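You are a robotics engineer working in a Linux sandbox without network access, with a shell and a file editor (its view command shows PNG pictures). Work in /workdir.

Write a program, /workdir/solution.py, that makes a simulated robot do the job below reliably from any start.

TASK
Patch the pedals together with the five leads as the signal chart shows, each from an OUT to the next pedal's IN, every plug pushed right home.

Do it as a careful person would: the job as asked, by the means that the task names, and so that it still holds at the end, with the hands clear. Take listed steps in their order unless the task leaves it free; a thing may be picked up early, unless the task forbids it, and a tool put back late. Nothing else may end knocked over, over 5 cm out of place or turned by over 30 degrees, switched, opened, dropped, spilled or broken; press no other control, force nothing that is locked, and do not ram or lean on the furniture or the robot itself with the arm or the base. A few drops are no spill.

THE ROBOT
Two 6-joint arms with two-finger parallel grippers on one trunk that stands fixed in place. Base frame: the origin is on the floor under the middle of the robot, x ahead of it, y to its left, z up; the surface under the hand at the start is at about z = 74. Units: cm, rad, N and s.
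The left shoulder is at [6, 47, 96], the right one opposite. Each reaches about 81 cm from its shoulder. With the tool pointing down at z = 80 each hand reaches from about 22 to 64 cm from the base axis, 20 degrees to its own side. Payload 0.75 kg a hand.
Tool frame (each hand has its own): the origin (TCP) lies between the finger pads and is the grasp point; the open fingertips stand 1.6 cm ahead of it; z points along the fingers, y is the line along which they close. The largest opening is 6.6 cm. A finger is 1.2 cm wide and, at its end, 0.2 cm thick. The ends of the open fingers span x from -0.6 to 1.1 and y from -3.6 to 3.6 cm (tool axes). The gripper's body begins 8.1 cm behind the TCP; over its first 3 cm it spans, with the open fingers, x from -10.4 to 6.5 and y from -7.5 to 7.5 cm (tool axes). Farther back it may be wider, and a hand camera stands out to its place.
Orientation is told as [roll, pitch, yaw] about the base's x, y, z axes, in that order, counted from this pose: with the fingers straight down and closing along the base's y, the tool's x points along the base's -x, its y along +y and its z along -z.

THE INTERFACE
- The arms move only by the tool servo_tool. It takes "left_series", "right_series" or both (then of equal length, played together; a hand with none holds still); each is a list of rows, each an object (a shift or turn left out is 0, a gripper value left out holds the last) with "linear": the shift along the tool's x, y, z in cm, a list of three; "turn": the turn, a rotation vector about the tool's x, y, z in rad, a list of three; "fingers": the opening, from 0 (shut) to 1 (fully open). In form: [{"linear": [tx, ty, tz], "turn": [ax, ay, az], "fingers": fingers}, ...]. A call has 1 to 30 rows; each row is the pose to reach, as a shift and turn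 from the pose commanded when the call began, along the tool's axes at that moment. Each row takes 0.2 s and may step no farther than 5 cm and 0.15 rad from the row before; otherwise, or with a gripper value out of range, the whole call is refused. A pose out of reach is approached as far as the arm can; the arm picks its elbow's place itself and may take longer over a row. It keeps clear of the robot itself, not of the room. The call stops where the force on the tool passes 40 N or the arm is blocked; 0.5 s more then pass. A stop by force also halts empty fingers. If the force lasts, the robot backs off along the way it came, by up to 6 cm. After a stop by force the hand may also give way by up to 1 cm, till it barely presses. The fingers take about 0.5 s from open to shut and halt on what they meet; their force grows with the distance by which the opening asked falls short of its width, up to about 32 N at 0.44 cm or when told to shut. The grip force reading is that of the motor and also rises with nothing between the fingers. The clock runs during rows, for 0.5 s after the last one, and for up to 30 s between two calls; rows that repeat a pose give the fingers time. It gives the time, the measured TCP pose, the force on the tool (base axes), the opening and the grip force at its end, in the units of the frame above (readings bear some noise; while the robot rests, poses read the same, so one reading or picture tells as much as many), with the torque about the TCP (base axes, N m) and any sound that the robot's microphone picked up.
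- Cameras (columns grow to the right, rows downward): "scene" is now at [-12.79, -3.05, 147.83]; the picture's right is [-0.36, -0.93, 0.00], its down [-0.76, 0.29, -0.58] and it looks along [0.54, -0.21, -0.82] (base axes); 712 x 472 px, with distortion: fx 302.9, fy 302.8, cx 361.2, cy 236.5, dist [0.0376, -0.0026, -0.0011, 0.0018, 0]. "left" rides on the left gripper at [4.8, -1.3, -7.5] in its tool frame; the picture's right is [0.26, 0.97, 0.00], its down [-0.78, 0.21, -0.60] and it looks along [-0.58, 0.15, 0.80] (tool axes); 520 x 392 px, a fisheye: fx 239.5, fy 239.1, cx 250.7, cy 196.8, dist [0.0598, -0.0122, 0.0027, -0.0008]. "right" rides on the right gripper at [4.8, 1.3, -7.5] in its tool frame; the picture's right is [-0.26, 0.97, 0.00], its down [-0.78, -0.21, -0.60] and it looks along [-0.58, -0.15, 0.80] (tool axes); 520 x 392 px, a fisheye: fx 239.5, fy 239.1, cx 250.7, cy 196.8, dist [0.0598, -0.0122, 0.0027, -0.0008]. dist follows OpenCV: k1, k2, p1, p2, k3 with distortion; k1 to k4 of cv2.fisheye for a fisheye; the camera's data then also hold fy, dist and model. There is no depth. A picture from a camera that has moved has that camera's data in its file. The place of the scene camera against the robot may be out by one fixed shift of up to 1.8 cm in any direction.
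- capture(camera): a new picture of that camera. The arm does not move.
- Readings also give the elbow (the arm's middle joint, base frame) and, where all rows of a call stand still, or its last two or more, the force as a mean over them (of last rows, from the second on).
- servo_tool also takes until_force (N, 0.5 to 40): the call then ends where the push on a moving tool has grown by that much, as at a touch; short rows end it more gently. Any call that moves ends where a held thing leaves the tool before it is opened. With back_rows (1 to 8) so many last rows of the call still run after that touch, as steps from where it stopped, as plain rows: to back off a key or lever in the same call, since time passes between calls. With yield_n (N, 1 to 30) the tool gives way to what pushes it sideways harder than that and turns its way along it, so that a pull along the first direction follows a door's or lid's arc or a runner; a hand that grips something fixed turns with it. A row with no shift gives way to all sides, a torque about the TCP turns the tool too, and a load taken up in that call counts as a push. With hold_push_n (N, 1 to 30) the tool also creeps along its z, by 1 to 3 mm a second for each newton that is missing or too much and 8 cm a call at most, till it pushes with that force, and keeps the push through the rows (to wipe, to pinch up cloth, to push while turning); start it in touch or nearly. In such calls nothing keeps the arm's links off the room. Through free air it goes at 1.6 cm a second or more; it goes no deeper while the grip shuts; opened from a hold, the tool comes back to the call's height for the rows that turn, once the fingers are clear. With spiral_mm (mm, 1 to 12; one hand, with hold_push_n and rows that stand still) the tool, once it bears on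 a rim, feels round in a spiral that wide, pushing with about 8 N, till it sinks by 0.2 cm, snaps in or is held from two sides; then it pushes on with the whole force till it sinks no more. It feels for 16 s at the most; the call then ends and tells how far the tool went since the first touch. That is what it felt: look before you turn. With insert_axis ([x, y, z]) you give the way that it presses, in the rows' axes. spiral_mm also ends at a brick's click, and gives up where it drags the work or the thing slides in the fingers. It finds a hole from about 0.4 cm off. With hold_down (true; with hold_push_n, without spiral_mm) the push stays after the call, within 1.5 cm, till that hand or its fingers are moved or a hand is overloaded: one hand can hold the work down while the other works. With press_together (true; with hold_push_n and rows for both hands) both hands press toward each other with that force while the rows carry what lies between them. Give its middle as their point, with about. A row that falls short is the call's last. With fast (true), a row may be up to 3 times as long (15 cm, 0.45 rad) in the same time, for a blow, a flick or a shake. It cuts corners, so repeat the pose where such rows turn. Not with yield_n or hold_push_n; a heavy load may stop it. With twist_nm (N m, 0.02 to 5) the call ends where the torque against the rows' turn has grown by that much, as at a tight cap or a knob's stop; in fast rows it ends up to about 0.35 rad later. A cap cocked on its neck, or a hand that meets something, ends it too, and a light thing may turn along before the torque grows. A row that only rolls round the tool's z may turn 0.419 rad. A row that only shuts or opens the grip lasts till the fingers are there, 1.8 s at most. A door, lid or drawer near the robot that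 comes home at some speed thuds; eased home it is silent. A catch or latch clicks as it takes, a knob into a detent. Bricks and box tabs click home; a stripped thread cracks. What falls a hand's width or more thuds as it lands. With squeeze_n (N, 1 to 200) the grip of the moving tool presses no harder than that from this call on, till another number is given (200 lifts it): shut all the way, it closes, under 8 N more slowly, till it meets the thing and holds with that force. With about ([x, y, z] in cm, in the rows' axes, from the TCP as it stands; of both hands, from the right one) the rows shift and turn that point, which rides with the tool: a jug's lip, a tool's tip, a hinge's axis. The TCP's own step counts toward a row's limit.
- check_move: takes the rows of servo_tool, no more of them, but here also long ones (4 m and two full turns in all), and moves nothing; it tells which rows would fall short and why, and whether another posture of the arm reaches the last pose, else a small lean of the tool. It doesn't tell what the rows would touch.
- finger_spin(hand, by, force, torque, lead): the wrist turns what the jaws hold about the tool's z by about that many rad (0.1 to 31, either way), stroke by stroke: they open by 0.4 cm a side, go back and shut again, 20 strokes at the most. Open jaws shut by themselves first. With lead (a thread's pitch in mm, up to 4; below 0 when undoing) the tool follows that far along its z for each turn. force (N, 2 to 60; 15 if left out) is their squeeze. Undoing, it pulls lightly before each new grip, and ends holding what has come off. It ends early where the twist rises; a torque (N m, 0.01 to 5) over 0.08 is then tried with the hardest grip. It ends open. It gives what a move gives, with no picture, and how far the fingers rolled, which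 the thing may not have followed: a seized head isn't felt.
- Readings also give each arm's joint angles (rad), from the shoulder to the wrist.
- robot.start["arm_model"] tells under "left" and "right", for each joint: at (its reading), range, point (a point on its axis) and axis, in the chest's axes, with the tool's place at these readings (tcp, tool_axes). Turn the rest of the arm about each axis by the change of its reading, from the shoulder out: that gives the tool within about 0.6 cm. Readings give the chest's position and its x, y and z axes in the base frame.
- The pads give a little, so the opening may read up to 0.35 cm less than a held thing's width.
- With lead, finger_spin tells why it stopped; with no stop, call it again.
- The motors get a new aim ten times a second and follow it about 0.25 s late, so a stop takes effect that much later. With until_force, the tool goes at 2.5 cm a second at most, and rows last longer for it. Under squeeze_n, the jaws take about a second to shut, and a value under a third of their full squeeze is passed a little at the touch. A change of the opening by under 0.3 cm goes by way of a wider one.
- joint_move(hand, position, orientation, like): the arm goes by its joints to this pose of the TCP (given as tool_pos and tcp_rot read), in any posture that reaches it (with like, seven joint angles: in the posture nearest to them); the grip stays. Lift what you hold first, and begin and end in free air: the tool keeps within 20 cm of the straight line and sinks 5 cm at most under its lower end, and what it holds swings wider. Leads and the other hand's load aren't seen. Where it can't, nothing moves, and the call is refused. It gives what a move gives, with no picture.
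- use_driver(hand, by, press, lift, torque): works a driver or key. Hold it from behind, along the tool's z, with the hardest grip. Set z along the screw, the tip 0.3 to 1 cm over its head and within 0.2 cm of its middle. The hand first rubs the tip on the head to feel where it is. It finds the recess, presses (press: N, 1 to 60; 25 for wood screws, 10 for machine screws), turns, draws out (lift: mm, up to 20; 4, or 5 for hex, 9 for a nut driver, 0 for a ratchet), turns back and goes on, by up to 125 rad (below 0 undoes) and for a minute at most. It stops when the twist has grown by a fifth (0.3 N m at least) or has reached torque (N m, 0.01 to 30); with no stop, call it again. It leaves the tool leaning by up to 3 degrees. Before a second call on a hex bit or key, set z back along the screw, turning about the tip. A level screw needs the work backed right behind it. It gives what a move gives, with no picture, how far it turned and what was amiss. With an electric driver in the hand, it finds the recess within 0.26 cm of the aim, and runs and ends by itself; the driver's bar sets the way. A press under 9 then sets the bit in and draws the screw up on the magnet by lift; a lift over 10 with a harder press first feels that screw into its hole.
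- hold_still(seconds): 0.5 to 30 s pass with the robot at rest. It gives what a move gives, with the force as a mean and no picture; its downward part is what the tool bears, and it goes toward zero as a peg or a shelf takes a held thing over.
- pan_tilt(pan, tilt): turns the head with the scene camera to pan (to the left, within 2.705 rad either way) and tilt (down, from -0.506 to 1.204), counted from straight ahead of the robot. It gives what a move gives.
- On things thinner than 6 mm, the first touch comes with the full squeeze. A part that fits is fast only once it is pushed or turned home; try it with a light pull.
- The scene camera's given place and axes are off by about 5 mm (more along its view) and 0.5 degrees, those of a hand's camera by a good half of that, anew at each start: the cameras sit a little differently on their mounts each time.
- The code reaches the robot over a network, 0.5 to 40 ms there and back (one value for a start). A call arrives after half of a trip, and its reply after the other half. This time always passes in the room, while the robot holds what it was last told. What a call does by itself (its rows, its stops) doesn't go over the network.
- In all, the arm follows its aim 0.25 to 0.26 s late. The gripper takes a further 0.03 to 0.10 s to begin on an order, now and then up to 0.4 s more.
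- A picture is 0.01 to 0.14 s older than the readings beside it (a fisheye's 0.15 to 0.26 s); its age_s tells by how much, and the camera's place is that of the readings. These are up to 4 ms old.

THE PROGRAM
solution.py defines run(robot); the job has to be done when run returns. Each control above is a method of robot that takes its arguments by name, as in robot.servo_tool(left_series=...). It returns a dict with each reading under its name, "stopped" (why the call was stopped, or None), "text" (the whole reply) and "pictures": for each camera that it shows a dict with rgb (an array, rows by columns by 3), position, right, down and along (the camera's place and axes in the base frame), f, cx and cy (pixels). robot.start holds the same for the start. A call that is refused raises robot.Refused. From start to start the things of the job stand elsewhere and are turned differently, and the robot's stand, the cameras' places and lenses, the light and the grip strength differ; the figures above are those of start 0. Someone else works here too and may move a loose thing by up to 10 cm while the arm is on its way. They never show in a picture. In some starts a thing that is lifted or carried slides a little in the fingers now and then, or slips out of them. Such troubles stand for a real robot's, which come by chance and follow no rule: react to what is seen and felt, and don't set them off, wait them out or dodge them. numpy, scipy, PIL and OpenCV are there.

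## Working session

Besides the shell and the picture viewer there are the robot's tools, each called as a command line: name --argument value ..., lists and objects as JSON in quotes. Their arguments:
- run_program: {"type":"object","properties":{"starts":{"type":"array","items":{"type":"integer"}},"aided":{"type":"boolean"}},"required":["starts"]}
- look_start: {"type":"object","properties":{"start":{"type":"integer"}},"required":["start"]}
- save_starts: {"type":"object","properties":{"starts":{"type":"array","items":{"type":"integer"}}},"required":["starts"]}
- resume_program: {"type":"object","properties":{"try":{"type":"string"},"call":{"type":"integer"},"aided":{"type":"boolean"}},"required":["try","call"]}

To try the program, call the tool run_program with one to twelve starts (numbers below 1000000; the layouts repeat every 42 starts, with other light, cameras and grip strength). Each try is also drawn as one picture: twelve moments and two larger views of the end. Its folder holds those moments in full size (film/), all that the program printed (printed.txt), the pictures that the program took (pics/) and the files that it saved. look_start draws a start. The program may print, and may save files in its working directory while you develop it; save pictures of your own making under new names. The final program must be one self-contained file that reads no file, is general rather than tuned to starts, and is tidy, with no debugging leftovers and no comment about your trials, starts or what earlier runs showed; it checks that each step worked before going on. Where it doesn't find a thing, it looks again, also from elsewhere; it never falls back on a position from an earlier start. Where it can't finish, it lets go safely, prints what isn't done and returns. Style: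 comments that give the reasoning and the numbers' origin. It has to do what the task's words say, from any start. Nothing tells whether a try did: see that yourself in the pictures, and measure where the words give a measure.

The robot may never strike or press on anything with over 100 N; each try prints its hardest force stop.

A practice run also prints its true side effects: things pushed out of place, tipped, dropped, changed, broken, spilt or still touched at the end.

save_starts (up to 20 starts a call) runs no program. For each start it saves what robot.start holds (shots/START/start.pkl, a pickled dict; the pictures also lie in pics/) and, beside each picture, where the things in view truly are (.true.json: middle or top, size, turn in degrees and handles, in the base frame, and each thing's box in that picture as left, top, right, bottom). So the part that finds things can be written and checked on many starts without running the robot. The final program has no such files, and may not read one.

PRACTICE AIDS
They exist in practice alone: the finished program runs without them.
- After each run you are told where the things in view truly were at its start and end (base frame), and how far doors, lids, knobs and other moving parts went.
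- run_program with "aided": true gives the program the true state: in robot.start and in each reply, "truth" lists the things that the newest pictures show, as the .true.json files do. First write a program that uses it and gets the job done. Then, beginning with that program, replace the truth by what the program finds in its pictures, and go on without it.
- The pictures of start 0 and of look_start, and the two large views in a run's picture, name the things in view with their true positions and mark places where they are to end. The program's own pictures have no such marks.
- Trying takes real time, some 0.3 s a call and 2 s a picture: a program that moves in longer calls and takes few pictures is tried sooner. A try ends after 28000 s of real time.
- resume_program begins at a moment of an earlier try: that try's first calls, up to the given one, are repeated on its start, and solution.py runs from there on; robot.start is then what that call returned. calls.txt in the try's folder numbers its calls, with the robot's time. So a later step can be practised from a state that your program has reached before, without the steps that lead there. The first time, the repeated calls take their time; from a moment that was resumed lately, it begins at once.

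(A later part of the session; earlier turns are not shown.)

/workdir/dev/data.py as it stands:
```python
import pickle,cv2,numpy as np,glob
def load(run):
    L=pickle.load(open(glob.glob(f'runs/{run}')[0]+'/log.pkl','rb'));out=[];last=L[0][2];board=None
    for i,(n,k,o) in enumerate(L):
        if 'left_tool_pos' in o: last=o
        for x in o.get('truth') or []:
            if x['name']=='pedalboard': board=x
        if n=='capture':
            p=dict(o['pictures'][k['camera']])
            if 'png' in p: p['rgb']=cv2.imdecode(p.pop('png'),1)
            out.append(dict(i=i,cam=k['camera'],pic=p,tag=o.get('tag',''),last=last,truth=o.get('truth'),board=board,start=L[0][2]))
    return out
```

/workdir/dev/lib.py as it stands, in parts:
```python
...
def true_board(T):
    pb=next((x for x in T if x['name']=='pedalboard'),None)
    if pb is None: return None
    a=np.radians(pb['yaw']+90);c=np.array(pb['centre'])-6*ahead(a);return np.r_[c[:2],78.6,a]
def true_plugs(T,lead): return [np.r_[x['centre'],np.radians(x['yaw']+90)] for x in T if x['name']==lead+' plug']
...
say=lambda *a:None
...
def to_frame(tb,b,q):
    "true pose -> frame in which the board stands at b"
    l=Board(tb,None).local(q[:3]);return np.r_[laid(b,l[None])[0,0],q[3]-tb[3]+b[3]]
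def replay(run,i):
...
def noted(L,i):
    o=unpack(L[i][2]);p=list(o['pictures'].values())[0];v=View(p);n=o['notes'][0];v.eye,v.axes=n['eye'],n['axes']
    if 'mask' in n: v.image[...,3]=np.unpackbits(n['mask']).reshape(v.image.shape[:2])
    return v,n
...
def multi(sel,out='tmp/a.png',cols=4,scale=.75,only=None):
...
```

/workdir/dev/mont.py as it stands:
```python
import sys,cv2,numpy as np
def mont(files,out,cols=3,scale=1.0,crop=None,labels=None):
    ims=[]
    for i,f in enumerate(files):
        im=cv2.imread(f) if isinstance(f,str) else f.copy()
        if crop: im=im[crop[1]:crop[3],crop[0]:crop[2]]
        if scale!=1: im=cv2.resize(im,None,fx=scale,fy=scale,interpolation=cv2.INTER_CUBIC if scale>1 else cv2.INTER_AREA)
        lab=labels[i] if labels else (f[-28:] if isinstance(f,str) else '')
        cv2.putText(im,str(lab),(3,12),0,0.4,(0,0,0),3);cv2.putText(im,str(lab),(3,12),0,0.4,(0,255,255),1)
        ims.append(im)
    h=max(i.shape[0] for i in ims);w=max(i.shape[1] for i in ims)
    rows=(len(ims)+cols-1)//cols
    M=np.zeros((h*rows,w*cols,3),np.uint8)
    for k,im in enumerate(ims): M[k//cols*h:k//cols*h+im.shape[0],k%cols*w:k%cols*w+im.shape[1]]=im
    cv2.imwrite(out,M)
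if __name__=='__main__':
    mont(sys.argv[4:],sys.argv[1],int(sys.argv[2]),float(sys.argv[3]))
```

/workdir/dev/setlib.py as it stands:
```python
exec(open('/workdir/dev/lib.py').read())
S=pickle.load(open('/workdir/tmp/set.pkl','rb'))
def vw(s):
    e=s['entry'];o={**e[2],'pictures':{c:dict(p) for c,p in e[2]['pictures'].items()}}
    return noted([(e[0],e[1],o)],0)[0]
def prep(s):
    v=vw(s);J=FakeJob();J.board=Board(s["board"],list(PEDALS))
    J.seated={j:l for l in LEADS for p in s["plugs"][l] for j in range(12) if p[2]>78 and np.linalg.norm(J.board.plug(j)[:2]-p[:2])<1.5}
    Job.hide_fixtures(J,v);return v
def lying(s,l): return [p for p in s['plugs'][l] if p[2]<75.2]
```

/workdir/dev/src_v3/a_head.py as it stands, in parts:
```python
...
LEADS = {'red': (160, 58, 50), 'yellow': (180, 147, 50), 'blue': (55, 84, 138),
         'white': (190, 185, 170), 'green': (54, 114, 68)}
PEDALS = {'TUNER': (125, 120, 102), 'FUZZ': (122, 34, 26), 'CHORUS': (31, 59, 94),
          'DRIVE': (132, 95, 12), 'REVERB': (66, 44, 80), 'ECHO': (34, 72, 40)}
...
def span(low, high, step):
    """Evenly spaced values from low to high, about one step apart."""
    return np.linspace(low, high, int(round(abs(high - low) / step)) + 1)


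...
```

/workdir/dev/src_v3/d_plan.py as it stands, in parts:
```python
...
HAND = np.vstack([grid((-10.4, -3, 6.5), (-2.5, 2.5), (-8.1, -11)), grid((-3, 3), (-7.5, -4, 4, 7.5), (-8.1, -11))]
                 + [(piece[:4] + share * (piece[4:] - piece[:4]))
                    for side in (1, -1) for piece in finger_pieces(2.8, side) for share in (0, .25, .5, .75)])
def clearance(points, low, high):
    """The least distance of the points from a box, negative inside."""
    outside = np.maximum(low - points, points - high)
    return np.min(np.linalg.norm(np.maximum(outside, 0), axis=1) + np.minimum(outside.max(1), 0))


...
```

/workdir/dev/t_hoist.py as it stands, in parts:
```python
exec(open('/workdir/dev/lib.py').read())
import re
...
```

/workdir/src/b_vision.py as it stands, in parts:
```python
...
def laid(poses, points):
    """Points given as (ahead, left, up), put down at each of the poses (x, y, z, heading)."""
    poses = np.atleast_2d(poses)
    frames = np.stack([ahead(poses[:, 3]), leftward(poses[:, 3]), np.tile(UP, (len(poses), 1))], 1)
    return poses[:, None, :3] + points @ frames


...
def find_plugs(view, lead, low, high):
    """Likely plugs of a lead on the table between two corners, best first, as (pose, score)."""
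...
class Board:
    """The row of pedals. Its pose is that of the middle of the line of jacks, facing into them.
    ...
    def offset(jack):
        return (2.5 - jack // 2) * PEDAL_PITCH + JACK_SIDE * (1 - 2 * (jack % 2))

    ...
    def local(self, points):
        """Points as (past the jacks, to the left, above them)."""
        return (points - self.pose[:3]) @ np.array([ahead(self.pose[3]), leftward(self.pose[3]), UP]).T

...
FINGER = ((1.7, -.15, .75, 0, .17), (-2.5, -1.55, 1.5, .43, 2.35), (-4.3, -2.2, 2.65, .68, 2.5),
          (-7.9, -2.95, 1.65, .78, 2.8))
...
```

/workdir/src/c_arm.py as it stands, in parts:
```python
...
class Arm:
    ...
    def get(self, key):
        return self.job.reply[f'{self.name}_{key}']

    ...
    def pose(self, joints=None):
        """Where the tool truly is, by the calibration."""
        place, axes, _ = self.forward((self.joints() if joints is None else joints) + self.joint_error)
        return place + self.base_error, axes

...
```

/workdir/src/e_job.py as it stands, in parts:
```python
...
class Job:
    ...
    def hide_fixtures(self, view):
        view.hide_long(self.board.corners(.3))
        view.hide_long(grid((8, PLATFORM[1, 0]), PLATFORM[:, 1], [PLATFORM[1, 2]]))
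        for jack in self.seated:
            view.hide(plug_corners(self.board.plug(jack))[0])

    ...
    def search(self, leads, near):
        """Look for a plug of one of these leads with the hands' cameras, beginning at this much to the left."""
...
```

View /workdir/tmp/a.png

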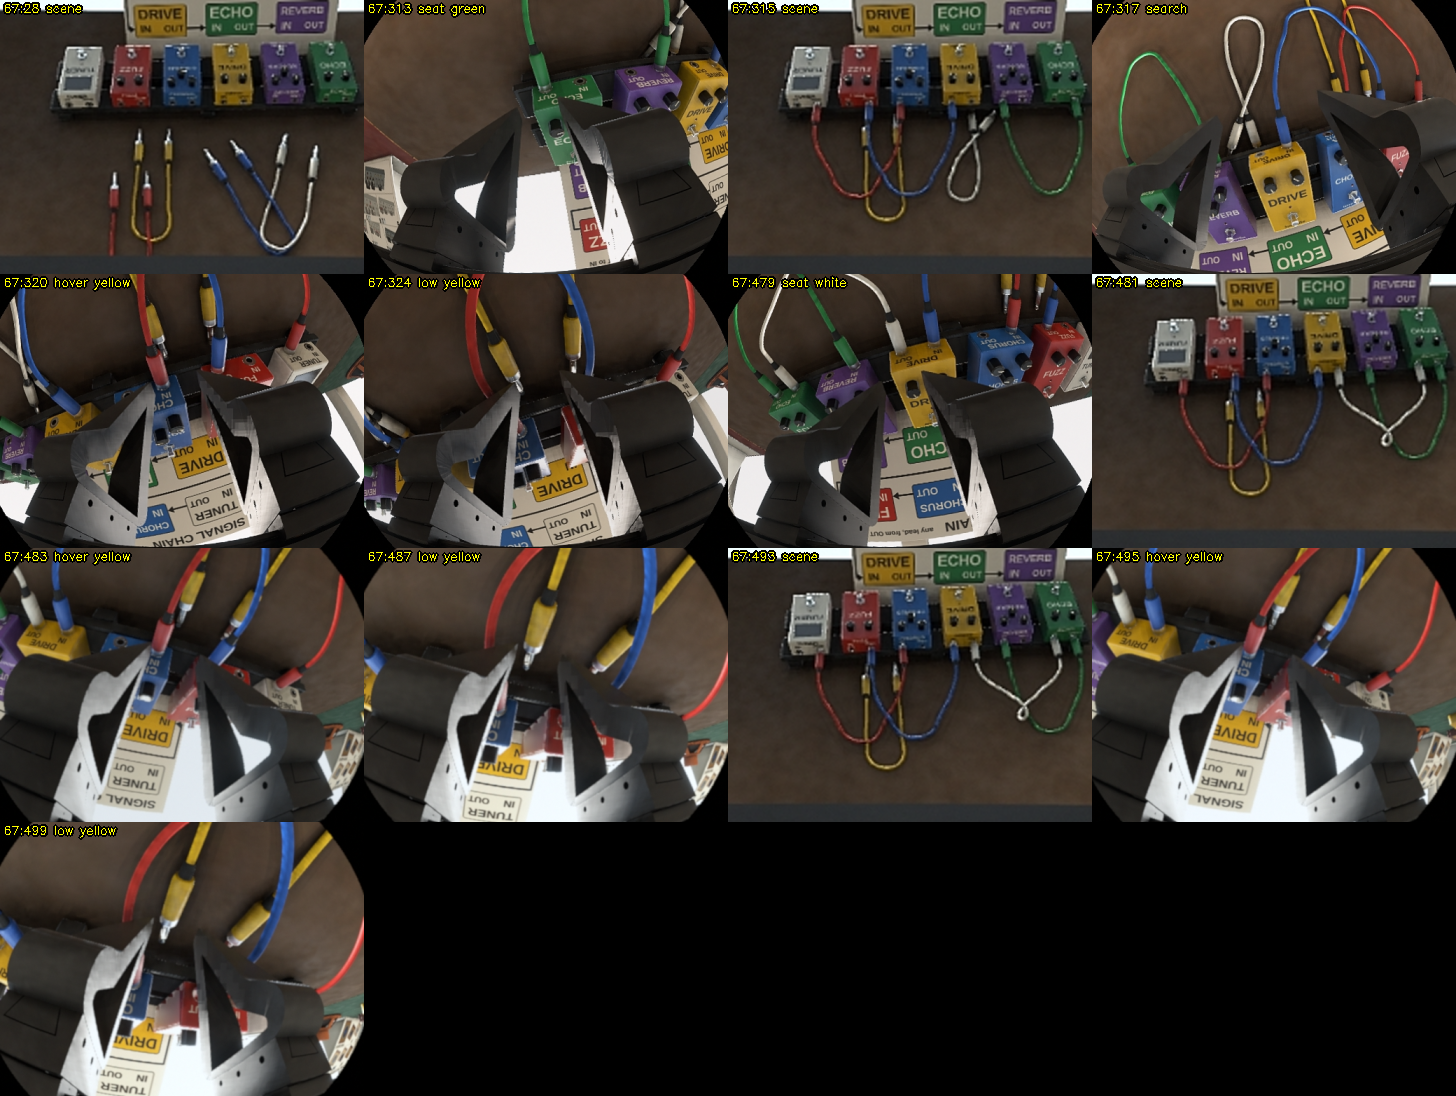

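```bash
cd /workdir && grep -n "plan\|seen\|RESULT\|TROUBLE\|CROSS\|choose\|hover\|low \|touch" runs/022_start67/say.txt | cut -c1-150 | head -120
```

```text
17:28   seen blue [36.03 -1.93 74.65  0.47] 0.87
18:28   seen blue [38.18 -6.51 74.65  0.47] 0.86
19:28   seen green [ 30.27 -28.37  74.65   0.18] 0.86
20:28   seen white [ 39.49 -14.09  74.65  -0.25] 0.86
21:28   seen green [ 31.3  -33.52  74.65   0.18] 0.85
22:28   seen red [30.87 14.95 74.65  0.11] 0.85
23:28   seen white [ 36.78 -19.27  74.65  -0.24] 0.85
24:28   seen red [31.09  9.45 74.65  0.1 ] 0.81
25:28   seen yellow [40.09  6.28 74.65  0.04] 0.75
26:28   seen yellow [39.99 11.58 74.65  0.04] 0.74
28:30 CROSS ('blue', 'white') [('blue', array([ 29. , -10.6]))]
31:33 CROSS ('red', 'yellow') [('red', array([22.2,  8.7]))]
33:34 plan 1.7 red 1 4 HOIST snag [0, 0, 0, 0, 0]
34:34 choose [(0.9, 'left', array([ 18.,   0., -10.]))]
36:36   hover [31.17  9.75 74.65  0.08] 0.86
38:40   low [31.24  9.75 74.65  0.08] 0.77 grip -1.5 2.0 0.0
46:48   touch 0.14 usual 0.40
84:85 RESULT red 4
87:87   seen blue [36.03 -1.95 74.65  0.47] 0.99
88:87   seen blue [38.2  -6.5  74.65  0.47] 0.98
89:87   seen green [ 30.34 -28.36  74.65   0.18] 0.98
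90:87   seen white [ 39.48 -14.09  74.65  -0.25] 0.98
91:87   seen green [ 31.32 -33.51  74.65   0.17] 0.97
92:87   seen white [ 36.78 -19.27  74.65  -0.24] 0.97
93:87   seen red [28.21 23.06 74.65  1.26] 0.71
94:87 choose [(0.4, 'left', array([11.,  0., -0.]))]
96:89   hover [28.13 23.36 74.65  1.3 ] 0.69
98:93   low [28.16 23.41 74.65  1.3 ] 0.68 grip -1.5 2.5 0.0
104:99   touch 0.19 usual 0.14
135:127 RESULT red 1
138:129   seen blue [36.05 -1.93 74.65  0.47] 0.99
139:129   seen green [ 30.32 -28.37  74.65   0.18] 0.98
140:129   seen blue [38.21 -6.51 74.65  0.47] 0.98
141:129   seen white [ 39.46 -14.08  74.65  -0.25] 0.98
142:129   seen green [ 31.32 -33.52  74.65   0.18] 0.97
143:129   seen white [ 36.78 -19.28  74.65  -0.24] 0.97
145:131 CROSS ('blue', 'white') [('blue', array([ 29. , -10.6]))]
147:132 plan 1.3 blue 0 3 HOIST snag [0, 0, 0]
148:132 choose [(2.9, 'left', array([18., -9., -0.]))]
150:134   hover [35.9  -1.53 74.65  0.47] 0.9
152:138   low [35.9  -1.51 74.65  0.47] 0.87 grip -1.5 2.5 0.0
158:144   touch 0.16 usual 0.14
194:180 RESULT blue 3
197:182   seen green [ 30.32 -28.38  74.65   0.18] 0.98
198:182   seen green [ 31.3  -33.53  74.65   0.18] 0.97
199:182   seen white [ 35.8  -13.16  74.65  -0.98] 0.81
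200:182   seen blue [27.17 -7.07 74.65 -1.34] 0.73
201:182   seen white [ 36.99 -11.6   74.65   2.88] 0.62
202:182 choose [(1.8, 'right', array([18., -9., 10.]))]
204:184   hover [26.72 -6.79 74.65 -1.38] 0.73
206:188   low [26.77 -6.89 74.65 -1.38] 0.77 grip -1.5 2.5 0.0
214:196   touch 0.19 usual 0.40
247:227 RESULT blue 6
250:229   seen green [ 30.32 -28.36  74.65   0.18] 0.98
251:229   seen green [ 31.33 -33.51  74.65   0.17] 0.97
252:229 plan 0.7 green 0 8  snag [0]
253:229 choose [(1.5, 'right', array([4., 0., 0.]))]
255:231   hover [ 29.9  -27.66  74.65   0.17] 0.9
257:235   low [ 29.92 -27.69  74.65   0.17] 0.88 grip -1.5 2.5 0.0
263:241   touch 0.19 usual 0.19
293:268 RESULT green 8
296:270   seen green [ 32.87 -30.66  74.65  -1.22] 0.73
297:270 choose [(0.0, 'right', array([18.,  0.,  0.]))]
299:272   hover [ 32.17 -30.18  74.65  -1.26] 0.74
301:276   low [ 32.2  -30.28  74.65  -1.26] 0.75 grip -1.5 2.5 0.0
308:283   touch 0.13 usual 0.19
340:313 RESULT green 11
344:317   seen yellow [43.68  6.69 74.65  0.11] 0.6
347:318 plan 5.3 yellow 0 10 HOIST snag [0]
348:318 choose [(3.0, 'right', array([25.,  9.,  0.]))]
350:320   hover [43.63  6.72 74.65  0.11] 0.71
352:324   low [43.76  6.64 74.65  0.1 ] 0.66 grip -1.2 2.5 0.0
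355:327   touch 3.13 usual 0.13
356:328 TROUBLE something kept the fingers from the yellow plug
360:332   seen white [43.36 -8.95 74.65  2.53] 0.61
363:333 plan 1.1 white 0 10 HOIST snag [0]
364:333 choose [(24.9, 'right', array([-17.,  -9.,  10.]))]
365:333 choose [(24.3, 'right', array([-17.,  -9.]))]
366:333 choose [(0.0, 'right', array([18.,  0.]))]
368:335   hover [43.31 -8.82 74.65  2.53] 0.56
370:339   low [43.29 -8.85 74.65  2.51] 0.57 grip -1.5 2.5 0.01
376:345   touch 0.28 usual 0.13
386:359 TROUBLE the white plug has slid in the fingers
389:361   seen white [ 29.02 -25.67  74.65   3.16] 0.84
390:361   seen white [38.56 -3.59 74.65  2.11] 0.74
391:361 plan 3.0 white 0 10 HOIST snag [0]
392:361 choose [(1.7, 'right', array([18.,  9.,  0.]))]
394:364   hover [ 27.1  -24.94  74.65   3.19] 0.72
396:368   low [ 27.45 -24.69  74.65   3.11] 0.65 grip -1.5 2.5 0.0
402:379   touch 0.12 usual 0.13
455:433 RESULT white 10
458:435   seen white [ 28.82 -39.84  74.65  -1.6 ] 0.74
459:435   seen yellow [43.39  6.54 74.65  0.14] 0.69
460:435 choose [(0.3, 'right', array([18.,  0.,  0.]))]
462:437   hover [ 27.87 -39.09  74.65  -1.64] 0.78
464:441   low [ 27.82 -39.21  74.65  -1.65] 0.76 grip -1.5 2.5 0.0
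470:447   touch 0.16 usual 0.12
504:479 RESULT white 7
507:481   seen yellow [43.46  6.53 74.65  0.11] 0.84
508:481 plan 8.1 yellow 0 2 HOIST snag [0]
509:481 choose [(1.0, 'left', array([25.,  0., -0.]))]
511:483   hover [43.68  6.71 74.65  0.1 ] 0.8
513:487   low [43.76  6.66 74.65  0.11] 0.75 grip -1.5 2.5 0.0
516:490   touch 1.99 usual 0.14
517:491 TROUBLE something kept the fingers from the yellow plug
520:493   seen yellow [43.48  6.53 74.65  0.14] 0.84
521:493 plan 10.1 yellow 0 2 HOIST snag [0]
522:493 choose [(1.4, 'left', array([25.,  0., -0.]))]
524:495   hover [43.68  6.73 74.65  0.13] 0.78
526:499   low [43.76  6.63 74.65  0.11] 0.74 grip -1.9 2.5 0.0
529:502   touch 2.17 usual 0.14
530:503 TROUBLE something kept the fingers from the yellow plug
533:505   seen yellow [42.97 11.96 74.65  0.07] 0.56
534:505 plan 4.6 yellow 0 2 HOIST snag [0]
535:505 choose [(0.5, 'left', array([25.,  0., -0.]))]
537:507   hover [43.14 12.13 74.65  0.1 ] 0.75
539:511   low [43.22 12.08 74.65  0.08] 0.74 grip -1.5 2.5 0.0
542:514   touch 1.89 usual 0.14
543:515 TROUBLE something kept the fingers from the yellow plug
546:517   seen yellow [42.97 12.06 74.65  0.11] 0.68
```

```bash
cd /workdir && cat dev/lib.py && cat dev/sum.py && ls dev
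```

```text
import glob,sys,pickle,json,time
sys.path.insert(0,'/workdir/dev')
for f in sorted(glob.glob('/workdir/src/*.py')): exec(compile(open(f).read(),f,'exec'))
from mont import mont
from data import load
np.set_printoptions(linewidth=220,suppress=True,precision=2)
def true_board(T):
    pb=next((x for x in T if x['name']=='pedalboard'),None)
    if pb is None: return None
    a=np.radians(pb['yaw']+90);c=np.array(pb['centre'])-6*ahead(a);return np.r_[c[:2],78.6,a]
def true_plugs(T,lead): return [np.r_[x['centre'],np.radians(x['yaw']+90)] for x in T if x['name']==lead+' plug']
def shot(s,c):
    st=pickle.load(open(f'/workdir/shots/{s}/start.pkl','rb'))
    return st['pictures'][c],json.load(open(glob.glob(f'/workdir/shots/{s}/pics/*{c}.true.json')[0]))['things'],st
say=lambda *a:None
class FakeJob:pass
def unpack(o):
    for p in (o.get('pictures') or {}).values():
        if 'png' in p: p['rgb']=cv2.imdecode(p.pop('png'),1)
    return o
def to_frame(tb,b,q):
    "true pose -> frame in which the board stands at b"
    l=Board(tb,None).local(q[:3]);return np.r_[laid(b,l[None])[0,0],q[3]-tb[3]+b[3]]
def replay(run,i):
    "a Job with calibrated arms as at call i"
    L=pickle.load(open(f'/workdir/runs/{run}/log.pkl','rb'))
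    class R: start=unpack(L[0][2])
    J=Job(R)
    import re
    for l in open(f'/workdir/runs/{run}/say.txt'):
        if ' calibrated ' in l and int(l.split()[0])<=i:
            a=J.arms[0 if 'left' in l else 1];v=[np.array(x.split(),float) for x in re.findall(r'\[(.*?)\]',l)]
            a.joint_error,a.base_error,a.camera_shift=np.radians(v[0]),v[1],v[2]
    J.reply=next(o for n,k,o in L[i::-1] if 'left_tool_pos' in o)
    return J,L
def noted(L,i):
    o=unpack(L[i][2]);p=list(o['pictures'].values())[0];v=View(p);n=o['notes'][0];v.eye,v.axes=n['eye'],n['axes']
    if 'mask' in n: v.image[...,3]=np.unpackbits(n['mask']).reshape(v.image.shape[:2])
    return v,n
def strip(run,idx,out='tmp/a.png',cols=3,scale=.9,crop=None):
    L=pickle.load(open(f'/workdir/runs/{run}/log.pkl','rb'));ims=[];lab=[]
    for i in idx:
        if L[i][0]!='capture': continue
        v,n=noted(L,i);im=v.lens['rgb'][...,::-1].copy()
        if n['tag']=='scene': im=cv2.resize(im[180:311,270:444],(520,392),interpolation=cv2.INTER_CUBIC)
        ims.append(im);lab.append(f"{i} {n['tag']}")
    mont(ims,out,cols,scale,crop,labels=lab)
def multi(sel,out='tmp/a.png',cols=4,scale=.75,only=None):
    ims=[];lab=[]
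    for run,idx in sel:
        L=pickle.load(open(f'/workdir/runs/{run}/log.pkl','rb'))
        for i in idx:
            if i>=len(L) or L[i][0]!='capture' or 'notes' not in L[i][2]: continue
            if only and not L[i][2]['notes'][0]['tag'].startswith(only): continue
            v,n=noted(L,i);im=v.lens['rgb'][...,::-1].copy()
            if n['tag']=='scene': im=cv2.resize(im[170:334,240:458],(520,392),interpolation=cv2.INTER_CUBIC)
            ims.append(im);lab.append(f"{run[9:]}:{i} {n['tag']}")
    mont(ims,out,cols,scale,None,labels=lab)
import sys,glob,re
for d in sorted(glob.glob('runs/'+sys.argv[1]+'*')):
    try: L=open(d+'/say.txt').read().split('\n')
    except Exception as e: print(d,e);continue
    res=[l for l in L if 'RESULT' in l];b=[l for l in L if ' board ' in l[:12]]
    print('==',d[5:],'results',len(res),'snaps',sum('heard: snap' in l for l in L),'| last',b[-1][:48] if b else '')
    for l in L:
        if re.search(r'TROUBLE|RIM|NOT HOME|NOT SEEN|LAY DOWN|SEARCH|Traceback|Error|SLID|  \| (?!heard: snap$)',l): print('   ',l[:170])
a.py
a1.py
a2.py
base.py
build.sh
cal.py
cal2.py
cam.py
col.py
data.py
e0.py
e1.py
e2.py
e3.py
harness.py
lag.py
lag2.py
lag3.py
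land.py
lib.py
mkcand.py
mkset.py
mont.py
motion.py
ov.py
scenes.py
scenes2.py
setlib.py
show.sh
src_v1
src_v2
src_v3
stat.py
sum.py
t_cross.py
t_hand.py
t_hoist.py
t_hoist2.py
t_inhand.py
t_mask.py
t_mean.py
t_plan.py
t_push.py
t_seat.py
t_stop.py
t_survey.py
t_var.py
t_var2.py
t_var3.py
t_var4.py
t_white.py
t_x2.py
t_z.py
```

```bash
cd /workdir && cat > dev/t_miss.py <<'EOF'
exec(open('/workdir/dev/lib.py').read())
run=sys.argv[1];lead=sys.argv[2]
for i in map(int,sys.argv[3:]):
    J,L=replay(run,i)
    v,n=noted(L,i);T=L[i][2]['truth']
    b=[l for l in open(f'runs/{run}/say.txt') if ' board ' in l[:12]]
    # board pose as noted in the next hand picture
    bp=next(o['notes'][0]['board'] for nme,k,o in L[i:] if 'notes' in o and 'board' in o['notes'][0])
    J.board=Board(bp,list(PEDALS));J.seated={}
    J.hide_fixtures(v)
    x,y=bp[:2]
    print(i,'true',[to_frame(true_board(T),bp,q).round(2) for q in true_plugs(T,lead)],bp)
    for p,s in find_plugs(v,lead,(17,y-56),(x+14,y+56)): print('   ',p,round(s,2))
multi([(run,list(map(int,sys.argv[3:])))],scale=1.3,cols=2)
EOF
python3 dev/t_miss.py 022_start67 yellow 28 87 129 229
```

```text
Traceback (most recent call last):
  File "/workdir/dev/t_miss.py", line 12, in <module>
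    print(i,'true',[to_frame(true_board(T),bp,q).round(2) for q in true_plugs(T,lead)],bp)
                    ~~~~~~~~^^^^^^^^^^^^^^^^^^^^
  File "<string>", line 23, in to_frame
  File "/workdir/src/b_vision.py", line 323, in local
    return (points - self.pose[:3]) @ np.array([ahead(self.pose[3]), leftward(self.pose[3]), UP]).T
                     ~~~~~~~~~^^^^
IndexError: too many indices for array: array is 0-dimensional, but 1 were indexed
```

```bash
cd /workdir && sed -i "s/\[to_frame(true_board(T),bp,q).round(2) for q in true_plugs(T,lead)\]/[(x['name'],x['centre'],x.get('yaw'),x.get('tilt')) for x in T if lead in x['name']]/" dev/t_miss.py && python3 dev/t_miss.py 022_start67 yellow 28 87 129 229
```

```text
28 true [('yellow patch lead', [30.4, 7.2, 74.3], None, None), ('yellow plug', [42.1, 10.1, 74.6], -89.0, 90), ('yellow plug', [42.2, 4.9, 74.6], -89.0, 90)] [46.55 -0.65 78.6   0.02]
    [40.09  6.28 74.65  0.04] 0.75
    [39.97 11.58 74.65  0.04] 0.74
    [31.21 10.2  74.65 -0.61] 0.45
    [24.11  4.76 74.65 -0.86] 0.44
    [25.02 11.73 74.65  0.59] 0.43
    [24.71  4.07 74.65 -2.29] 0.43
    [25.61 12.15 74.65  2.73] 0.31
    [34.49  6.06 74.65 -3.1 ] 0.19
87 true [('yellow patch lead', [33.7, 6.5, 74.3], None, None), ('yellow plug', [45.0, 10.5, 74.6], -85.0, 90), ('yellow plug', [45.7, 5.1, 74.6], -83.0, 90)] [46.54 -0.66 78.6   0.02]
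    [42.97 11.96 74.65  0.11] 0.56
    [25.34  9.76 74.65 -2.95] 0.45
    [31.69  6.13 74.65  0.83] 0.44
    [34.4   4.22 74.65 -2.48] 0.41
    [36.81 12.64 74.65  0.8 ] 0.4
    [31.38 12.17 74.65  0.87] 0.39
    [30.45  9.22 74.65 -2.25] 0.38
129 true [('yellow patch lead', [33.7, 6.6, 74.3], None, None), ('yellow plug', [45.1, 10.5, 74.6], -85.0, 90), ('yellow plug', [45.7, 5.1, 74.6], -83.0, 90)] [46.54 -0.65 78.6   0.02]
    [43.02 11.98 74.65  0.11] 0.58
    [25.14 10.07 74.65 -3.05] 0.46
    [25.64  4.35 74.65 -3.02] 0.45
    [35.51 12.8  74.65  2.42] 0.43
    [31.69  6.5  74.65  2.51] 0.43
    [32.48 12.44 74.65  1.22] 0.41
    [36.5  10.09 74.65 -0.63] 0.36
229 true [('yellow patch lead', [33.7, 6.6, 74.3], None, None), ('yellow plug', [45.1, 10.5, 74.6], -85.0, 90), ('yellow plug', [45.7, 5.1, 74.6], -83.0, 90)] [46.56 -0.64 78.6   0.02]
    [43.46  6.51 74.65  0.11] 0.59
    [25.33 10.16 74.65 -3.02] 0.47
    [32.39  3.76 74.65 -2.36] 0.46
    [28.96  4.13 74.65 -0.33] 0.45
    [34.82 12.44 74.65  0.74] 0.39
    [38.01  6.96 74.65  0.76] 0.36
    [34.52 12.72 74.65  2.43] 0.36
```

View /workdir/tmp/a.png

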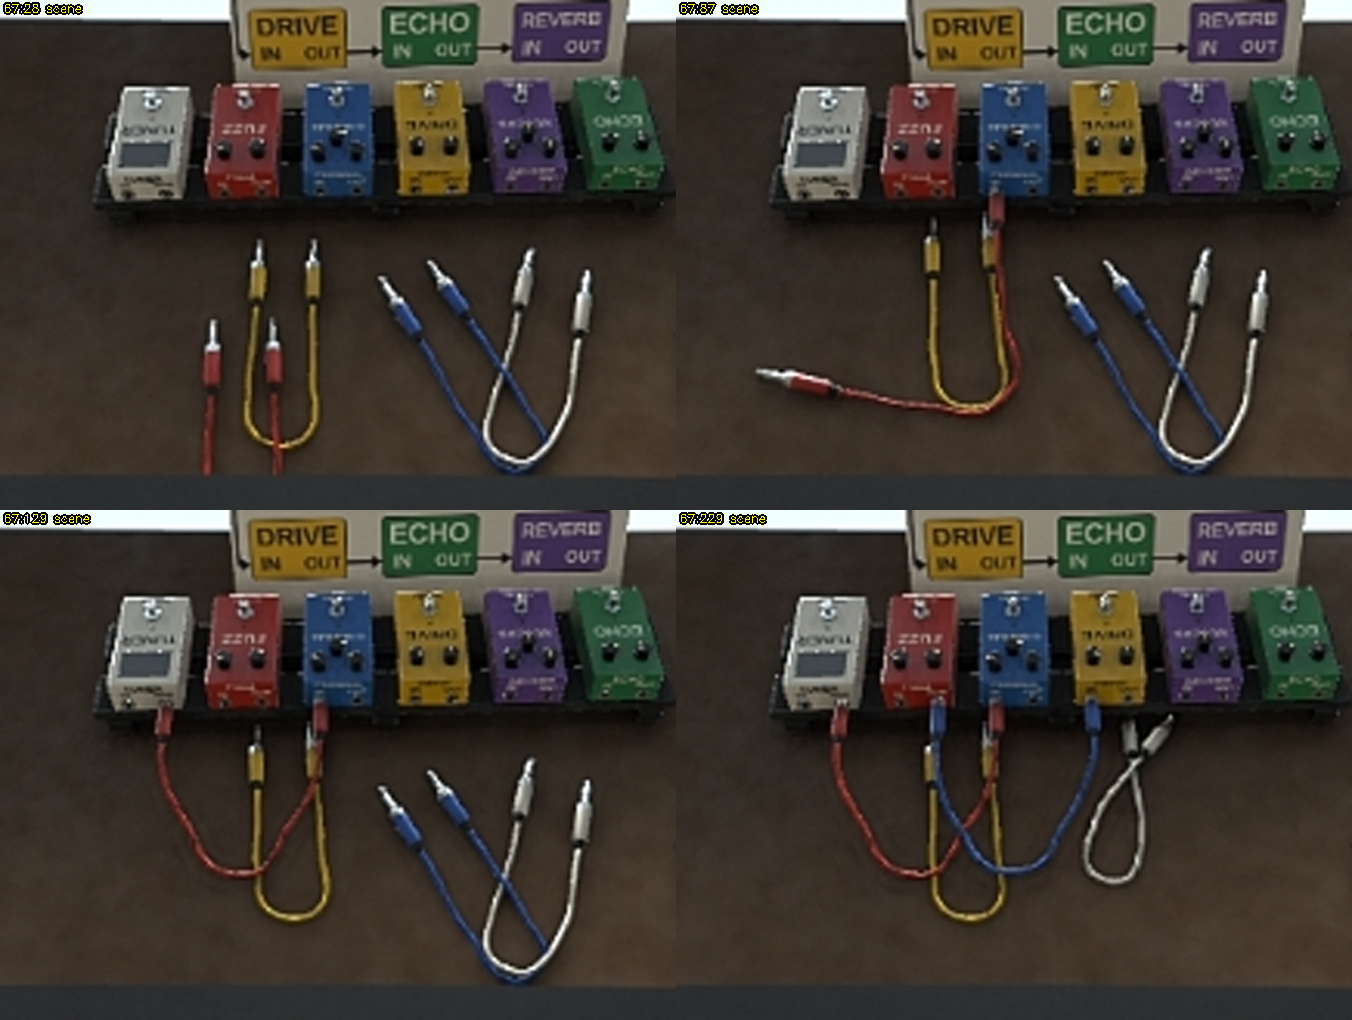

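```bash
cd /workdir && cat > dev/t_block.py <<'EOF'
exec(open('/workdir/dev/lib.py').read())
run=sys.argv[1]
def finger_gap(points,opening):
    "distance-ish of tool-frame points from the two finger solids"
    F=np.array(FINGER)[::-1];x,y,z=points.T
    f,b,i,o=(np.interp(z,F[:,0],F[:,k]) for k in (1,2,3,4))
    out=np.stack([np.maximum(f-x,x-b),np.maximum(opening/2+i-abs(y),abs(y)-opening/2-o),z-1.7],1)
    return np.linalg.norm(np.maximum(out,0),axis=1)+np.minimum(out.max(1),0)
for i in map(int,sys.argv[2:]):
    J,L=replay(run,i)
    bp=next(o['notes'][0]['board'] for nme,k,o in L[i::-1] if 'notes' in o and 'board' in o['notes'][0]);B=Board(bp,list(PEDALS))
    arm=J.arms[0 if 'left_series' in L[i][1] else 1];p,A=arm.pose()
    print(i,arm.name,'tool',B.local(p),'open',arm.get('opening'),'F',arm.get('force'))
    for jack in (3,4):
        d=span(-8,0,1);P=laid(bp,np.c_[d,0*d+B.offset(jack),0*d])[0];q=(P-p)@A
        print('  jack',jack,B.offset(jack),'gap to axis',finger_gap(q,arm.get('opening')).round(1),'y',q[:,1].round(1)[[0,4]])
    H=B.local(p+HAND@A.T);print('  hand-board',clearance(H,(-.3,-28,-5),(12,28,3.2)),clearance(H,(1.2,-28,-5),(12,28,4.5)))
EOF
python3 dev/t_block.py 022_start67 326 489 501 513; sed -n '350,356p;511,517p' runs/022_start67/say.txt | cut -c1-250
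```

```text
326 right tool [-4.83  8.73  0.39] open 2.4 F [-1.8, 18.6, 20.8]
  jack 3 11.999999999999998 gap to axis [2.1 1.6 1.3 1.4 1.6 2.1 2.8 3.6 4.5] y [3.5 3. ]
  jack 4 6.3999999999999995 gap to axis [ 1.8  0.9  0.1 -0.   0.3  1.1  2.2  3.3  4.3] y [-2.  -2.4]
  hand-board 3.500838140119431 5.000838140119431
489 left tool [-4.95  7.9  -0.87] open 2.26 F [-19.3, 25.4, 19.1]
  jack 3 11.999999999999998 gap to axis [1.3 1.2 1.4 1.6 1.8 2.5 3.4 4.4 5.4] y [4.3 4. ]
  jack 4 6.3999999999999995 gap to axis [ 1.1  0.2  0.  -0.1  0.3  1.3  2.4  3.4  4.5] y [-1.3 -1.6]
  hand-board 3.695230298780735 5.195230298780735
501 left tool [-4.93  7.95 -0.72] open 2.25 F [-2.8, 6.4, 19.0]
  jack 3 11.999999999999998 gap to axis [1.4 1.3 1.4 1.6 1.8 2.5 3.4 4.4 5.4] y [4.2 4. ]
  jack 4 6.3999999999999995 gap to axis [ 1.1  0.3 -0.1 -0.2  0.2  1.3  2.3  3.4  4.4] y [-1.3 -1.6]
  hand-board 3.6548545979457097 5.154854597945709
513 left tool [-5.16 13.39 -0.94] open 2.2 F [-16.1, 18.5, 20.7]
  jack 3 11.999999999999998 gap to axis [ 0.8  0.1  0.  -0.   0.6  1.6  2.7  3.7  4.8] y [-1.3 -1.4]
  jack 4 6.3999999999999995 gap to axis [3.7 3.9 4.1 4.4 4.6 5.1 5.7 6.4 7.3] y [-6.9 -7. ]
  hand-board 3.935424209519141 5.435424209519141
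320   hover [43.63  6.72 74.65  0.11] 0.71
322 right to [42.   6.3 77.8] err [-0.1   0.56  1.14] rot [ 1.  -0.8  0.4] dq [  6. -18.   1.  -4.  -5.   2.] way [-1  1  1 -1 -1  1] c [ -1.  -2. -22.   2.  10.   3.] w [ 4. 22.  6.  4.  2.  2.] F [ 2.  4. 10.] 
324   low [43.76  6.64 74.65  0.1 ] 0.66 grip -1.2 2.5 0.0
325 right to [42.4  6.3 77.6] err [-0.88  1.68  1.57] rot [ 2.1 -0.7  1.3] dq [ 23. -15. -18.  10.  -5.  -2.] way [-1  1 -1  1  1  1] c [-13.   4. -12.  -5.  11.   3.] w [ 5. 23.  3.  2.  3.  2.] F [-8.  3. 14.] 
326 right to [42.4  6.3 77.1] err [-0.85  1.72  1.94] rot [ 2.2 -1.   1.3] dq [ 24. -22. -14.   6.  -5.   0.] way [-1  1  1 -1 -1  1] c [-13.   4. -12.  -5.  11.   3.] w [ 5. 23.  3.  2.  3.  2.] F [-2. 19. 21.] 
327   touch 3.13 usual 0.13
328 TROUBLE something kept the fingers from the yellow plug
483   hover [43.68  6.71 74.65  0.1 ] 0.8
485 left to [42.1  6.6 77.6] err [ 0.02 -0.31  0.66] rot [-0.3 -0.8 -0.2] dq [  6. -10.  -1. -13.   2.   9.] way [-1  1  1 -1 -1  1] c [ 1.  5.  3.  6.  3. -3.] w [ 3. 15.  6.  2.  6.  2.] F [-2. -0.  8.] 
487   low [43.76  6.66 74.65  0.11] 0.75 grip -1.5 2.5 0.0
488 left to [42.2  6.5 77.4] err [0.07 0.27 0.5 ] rot [ 0.5 -0.2  0.2] dq [ -1. -11.   5.  -4.  13.  -1.] way [ 1  1 -1  1 -1  1] c [ 1.  6.  2.  7. -2. -3.] w [ 3. 16.  7.  3.  7.  2.] F [-19.  26.  15.] 
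489 left to [42.2  6.5 76.9] err [0.15 0.18 0.84] rot [ 0.2 -0.2  0.2] dq [ -2. -16.   2.   0.  15.  -6.] way [ 1  1 -1  0 -1  1] c [ 1.  6.  2.  7. -2. -3.] w [ 3. 16.  7.  3.  7.  2.] F [-19.  25.  19.] 
490   touch 1.99 usual 0.14
491 TROUBLE something kept the fingers from the yellow plug
```

```bash
cd /workdir && cat dev/t_survey.py dev/t_hoist2.py dev/t_white.py; ls runs | sed 's/_.*//' | sort | uniq -c | tail -12
```

```text
# full survey pipeline on all logged head views
exec(open('/workdir/dev/setlib.py').read())
cv2.setNumThreads(1);half=int(sys.argv[1]);n=0;t0=time.time()
for k,s in enumerate(S):
    if s['kind']!='scene' or k%2!=half or s['run'][5:8] not in sys.argv[2:]: continue
    v=vw(s);J=Job.__new__(Job);J.board=Board(s['board'],list(PEDALS));J.plugs={};J.misses=[];J.setbacks=0
    J.seated={j:l for l in LEADS for p in s['plugs'][l] for j in range(12) if p[2]>78 and np.linalg.norm(J.board.plug(j)[:2]-p[:2])<1.5}
    if len(J.seated)==10: continue
    got=[];say=lambda *a:got.append(a[1:]);x,y=s['board'][:2];n+=1
    J.loose_plugs(v,(17,y-56),(x+14,y+56));bad=[]
    for l in LEADS:
        for p in lying(s,l):
            if not any(g[0]==l and np.linalg.norm(g[1][:2]-p[:2])<1.5 for g in got): bad.append('MISS %s %s'%(l,p[:2].round()))
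    for l,p,sc in got:
        if not any(np.linalg.norm(q[:2]-p[:2])<1.5 for q in lying(s,l)): bad.append('FALSE %s %s %.2f'%(l,p[[0,1,3]].round(1),sc))
    if bad: print(s['run'][5:],s['i'],'half:',[l for l in LEADS if list(J.seated.values()).count(l)==1],*bad,flush=True)
print(n,'views',(time.time()-t0)/n)
exec(open('dev/lib.py').read())
import re
for run in sorted(sum((glob.glob(f'runs/{r}_*') for r in sys.argv[1:]),[])):
    S=open(run+'/say.txt').read().split('\n');L=None
    for k,l in enumerate(S):
        if 'HOIST' in l:
            L=L or pickle.load(open(run+'/log.pkl','rb'))
            w=l.split();i=int(w[0]);lead=w[3];jack=int(w[5])
            res=next((int(x.split()[0]) for x in S[k:] if 'RESULT' in x or 'TROUBLE' in x),None)
            sc=[j for j in range(i+1,res) if L[j][0]=='capture' and L[j][2]['notes'][0]['tag']=='scene']
            if not sc: continue
            tb=next(true_board(o['truth']) for n,_,o in L[i::-1] if o.get('truth') and true_board(o['truth']) is not None);B=Board(tb,None)
            out=[]
            for j in sc+[res]:
                P=sorted([x for x in L[j][2]['truth'] if x['name']==lead+' plug'],key=lambda x:x['centre'][2])
                if len(P)<2: out.append('?');continue
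                q=B.local(np.array(P[0]['centre']))-(0,B.offset(jack),0)
                out.append('%5.1f %5.1f z%4.1f t%3d'%(q[0],q[1],q[2]+4.6,P[0].get('tilt',0)))
            nxt=next((x for x in S[k:] if int(x.split()[0] or 0)>res and ('hover' in x)),'')
            print(run[5:],lead[:3],'%2d'%jack,' | '.join(out),re.sub(r'.*74.65 *','h ',nxt))
exec(open('/workdir/dev/lib.py').read())
ims=[]
for r,i in (('019_start86',28),('019_start88',33),('019_start146',28)):
    L=pickle.load(open(f'runs/{r}/log.pkl','rb'));v,N=noted(L,i)
    b,_=find_board(v);v.hide(b.corners(.3));v.hide(grid((0,18),(-70,70),[83]))
    for p,s in find_plugs(v,'white',(17,-58),(62,58)): print(r,p,round(s,2))
    x,y=np.meshgrid(span(52,18,.1),span(10,-30,.1),indexing='ij');pts=np.dstack([x,y,np.full(x.shape,74.65)])
    ims.append(cv2.remap(v.lens['rgb'][...,::-1].copy(),v.project(pts).astype(np.float32),None,cv2.INTER_CUBIC))
mont(ims,'tmp/b.png',3)
      2 011
      2 012
      1 013
      8 014
      2 015
      2 016
      6 017
     10 018
     12 019
     12 020
     12 021
     12 022
```

```bash
cd /workdir && cat > dev/mksurv.py <<'EOF'
exec(open('/workdir/dev/lib.py').read())
import re
cv2.setNumThreads(1);half=int(sys.argv[1]);out=[]
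for k,run in enumerate(sorted(sum((glob.glob(f'runs/{r}_*') for r in sys.argv[2:]),[]))):
    if k%2!=half: continue
    L=pickle.load(open(run+'/log.pkl','rb'));first=None;seated={};last=None
    for l in open(run+'/say.txt'):
        w=l.split()
        if len(w)>3 and w[1]=='RESULT': seated[int(w[3])]=w[2]
        if len(w)>2 and w[1]=='board' and len(seated)<10:
            i=int(w[0]);v,n=noted(L,i)
            if first is None: first=next(o['notes'][0]['board'] for nme,k_,o in L if 'notes' in o and 'board' in o['notes'][0]);continue
            if i==last: continue
            last=i
            bp=first+np.array(re.search(r'\[(.*?)\]',l).group(1).split(),float)
            bp=next((o['notes'][0]['board'] for nme,k_,o in L[i:] if 'notes' in o and 'board' in o['notes'][0]),bp)
            tb=next((true_board(o['truth']) for _,_,o in L[i::-1] if o.get('truth') and true_board(o['truth']) is not None))
            T=L[i][2]['truth']
            J=Job.__new__(Job);J.board=Board(bp,list(PEDALS));J.seated=dict(seated);J.hide_fixtures(v);x,y=bp[:2]
            true={lead:[to_frame(tb,bp,q) for q in true_plugs(T,lead) if q[2]<77.5] for lead in LEADS}
            cands={lead:find_plugs(v,lead,(17,y-56),(x+14,y+56)) for lead in LEADS if list(seated.values()).count(lead)<2}
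            out.append(dict(run=run[5:],i=i,board=bp,seated=dict(seated),true=true,cands=cands))
pickle.dump(out,open(f'tmp/surv{half}.pkl','wb'));print(len(out))
EOF
(python3 dev/mksurv.py 0 020 021 022 & python3 dev/mksurv.py 1 020 021 022; wait) 2>&1 | tail
```

```text
Still running in the background as job /tmp/bash_jobs.1000/03e53f0543de (pid 7803).
```

```bash
cd /workdir; cat /tmp/bash_jobs.1000/03e53f0543de/stdout /tmp/bash_jobs.1000/03e53f0543de/stderr; cat /tmp/bash_jobs.1000/03e53f0543de/rc; ls -la tmp/surv*; ps aux | grep mksurv | head -3
```

```text
225
216
0
-rw-r--r-- 1 agent agent 456702 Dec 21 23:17 tmp/surv0.pkl
-rw-r--r-- 1 agent agent 446721 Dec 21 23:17 tmp/surv1.pkl
agent     7838  0.0  0.0   4320  2596 ?        S    23:23   0:00 grep mksurv
```

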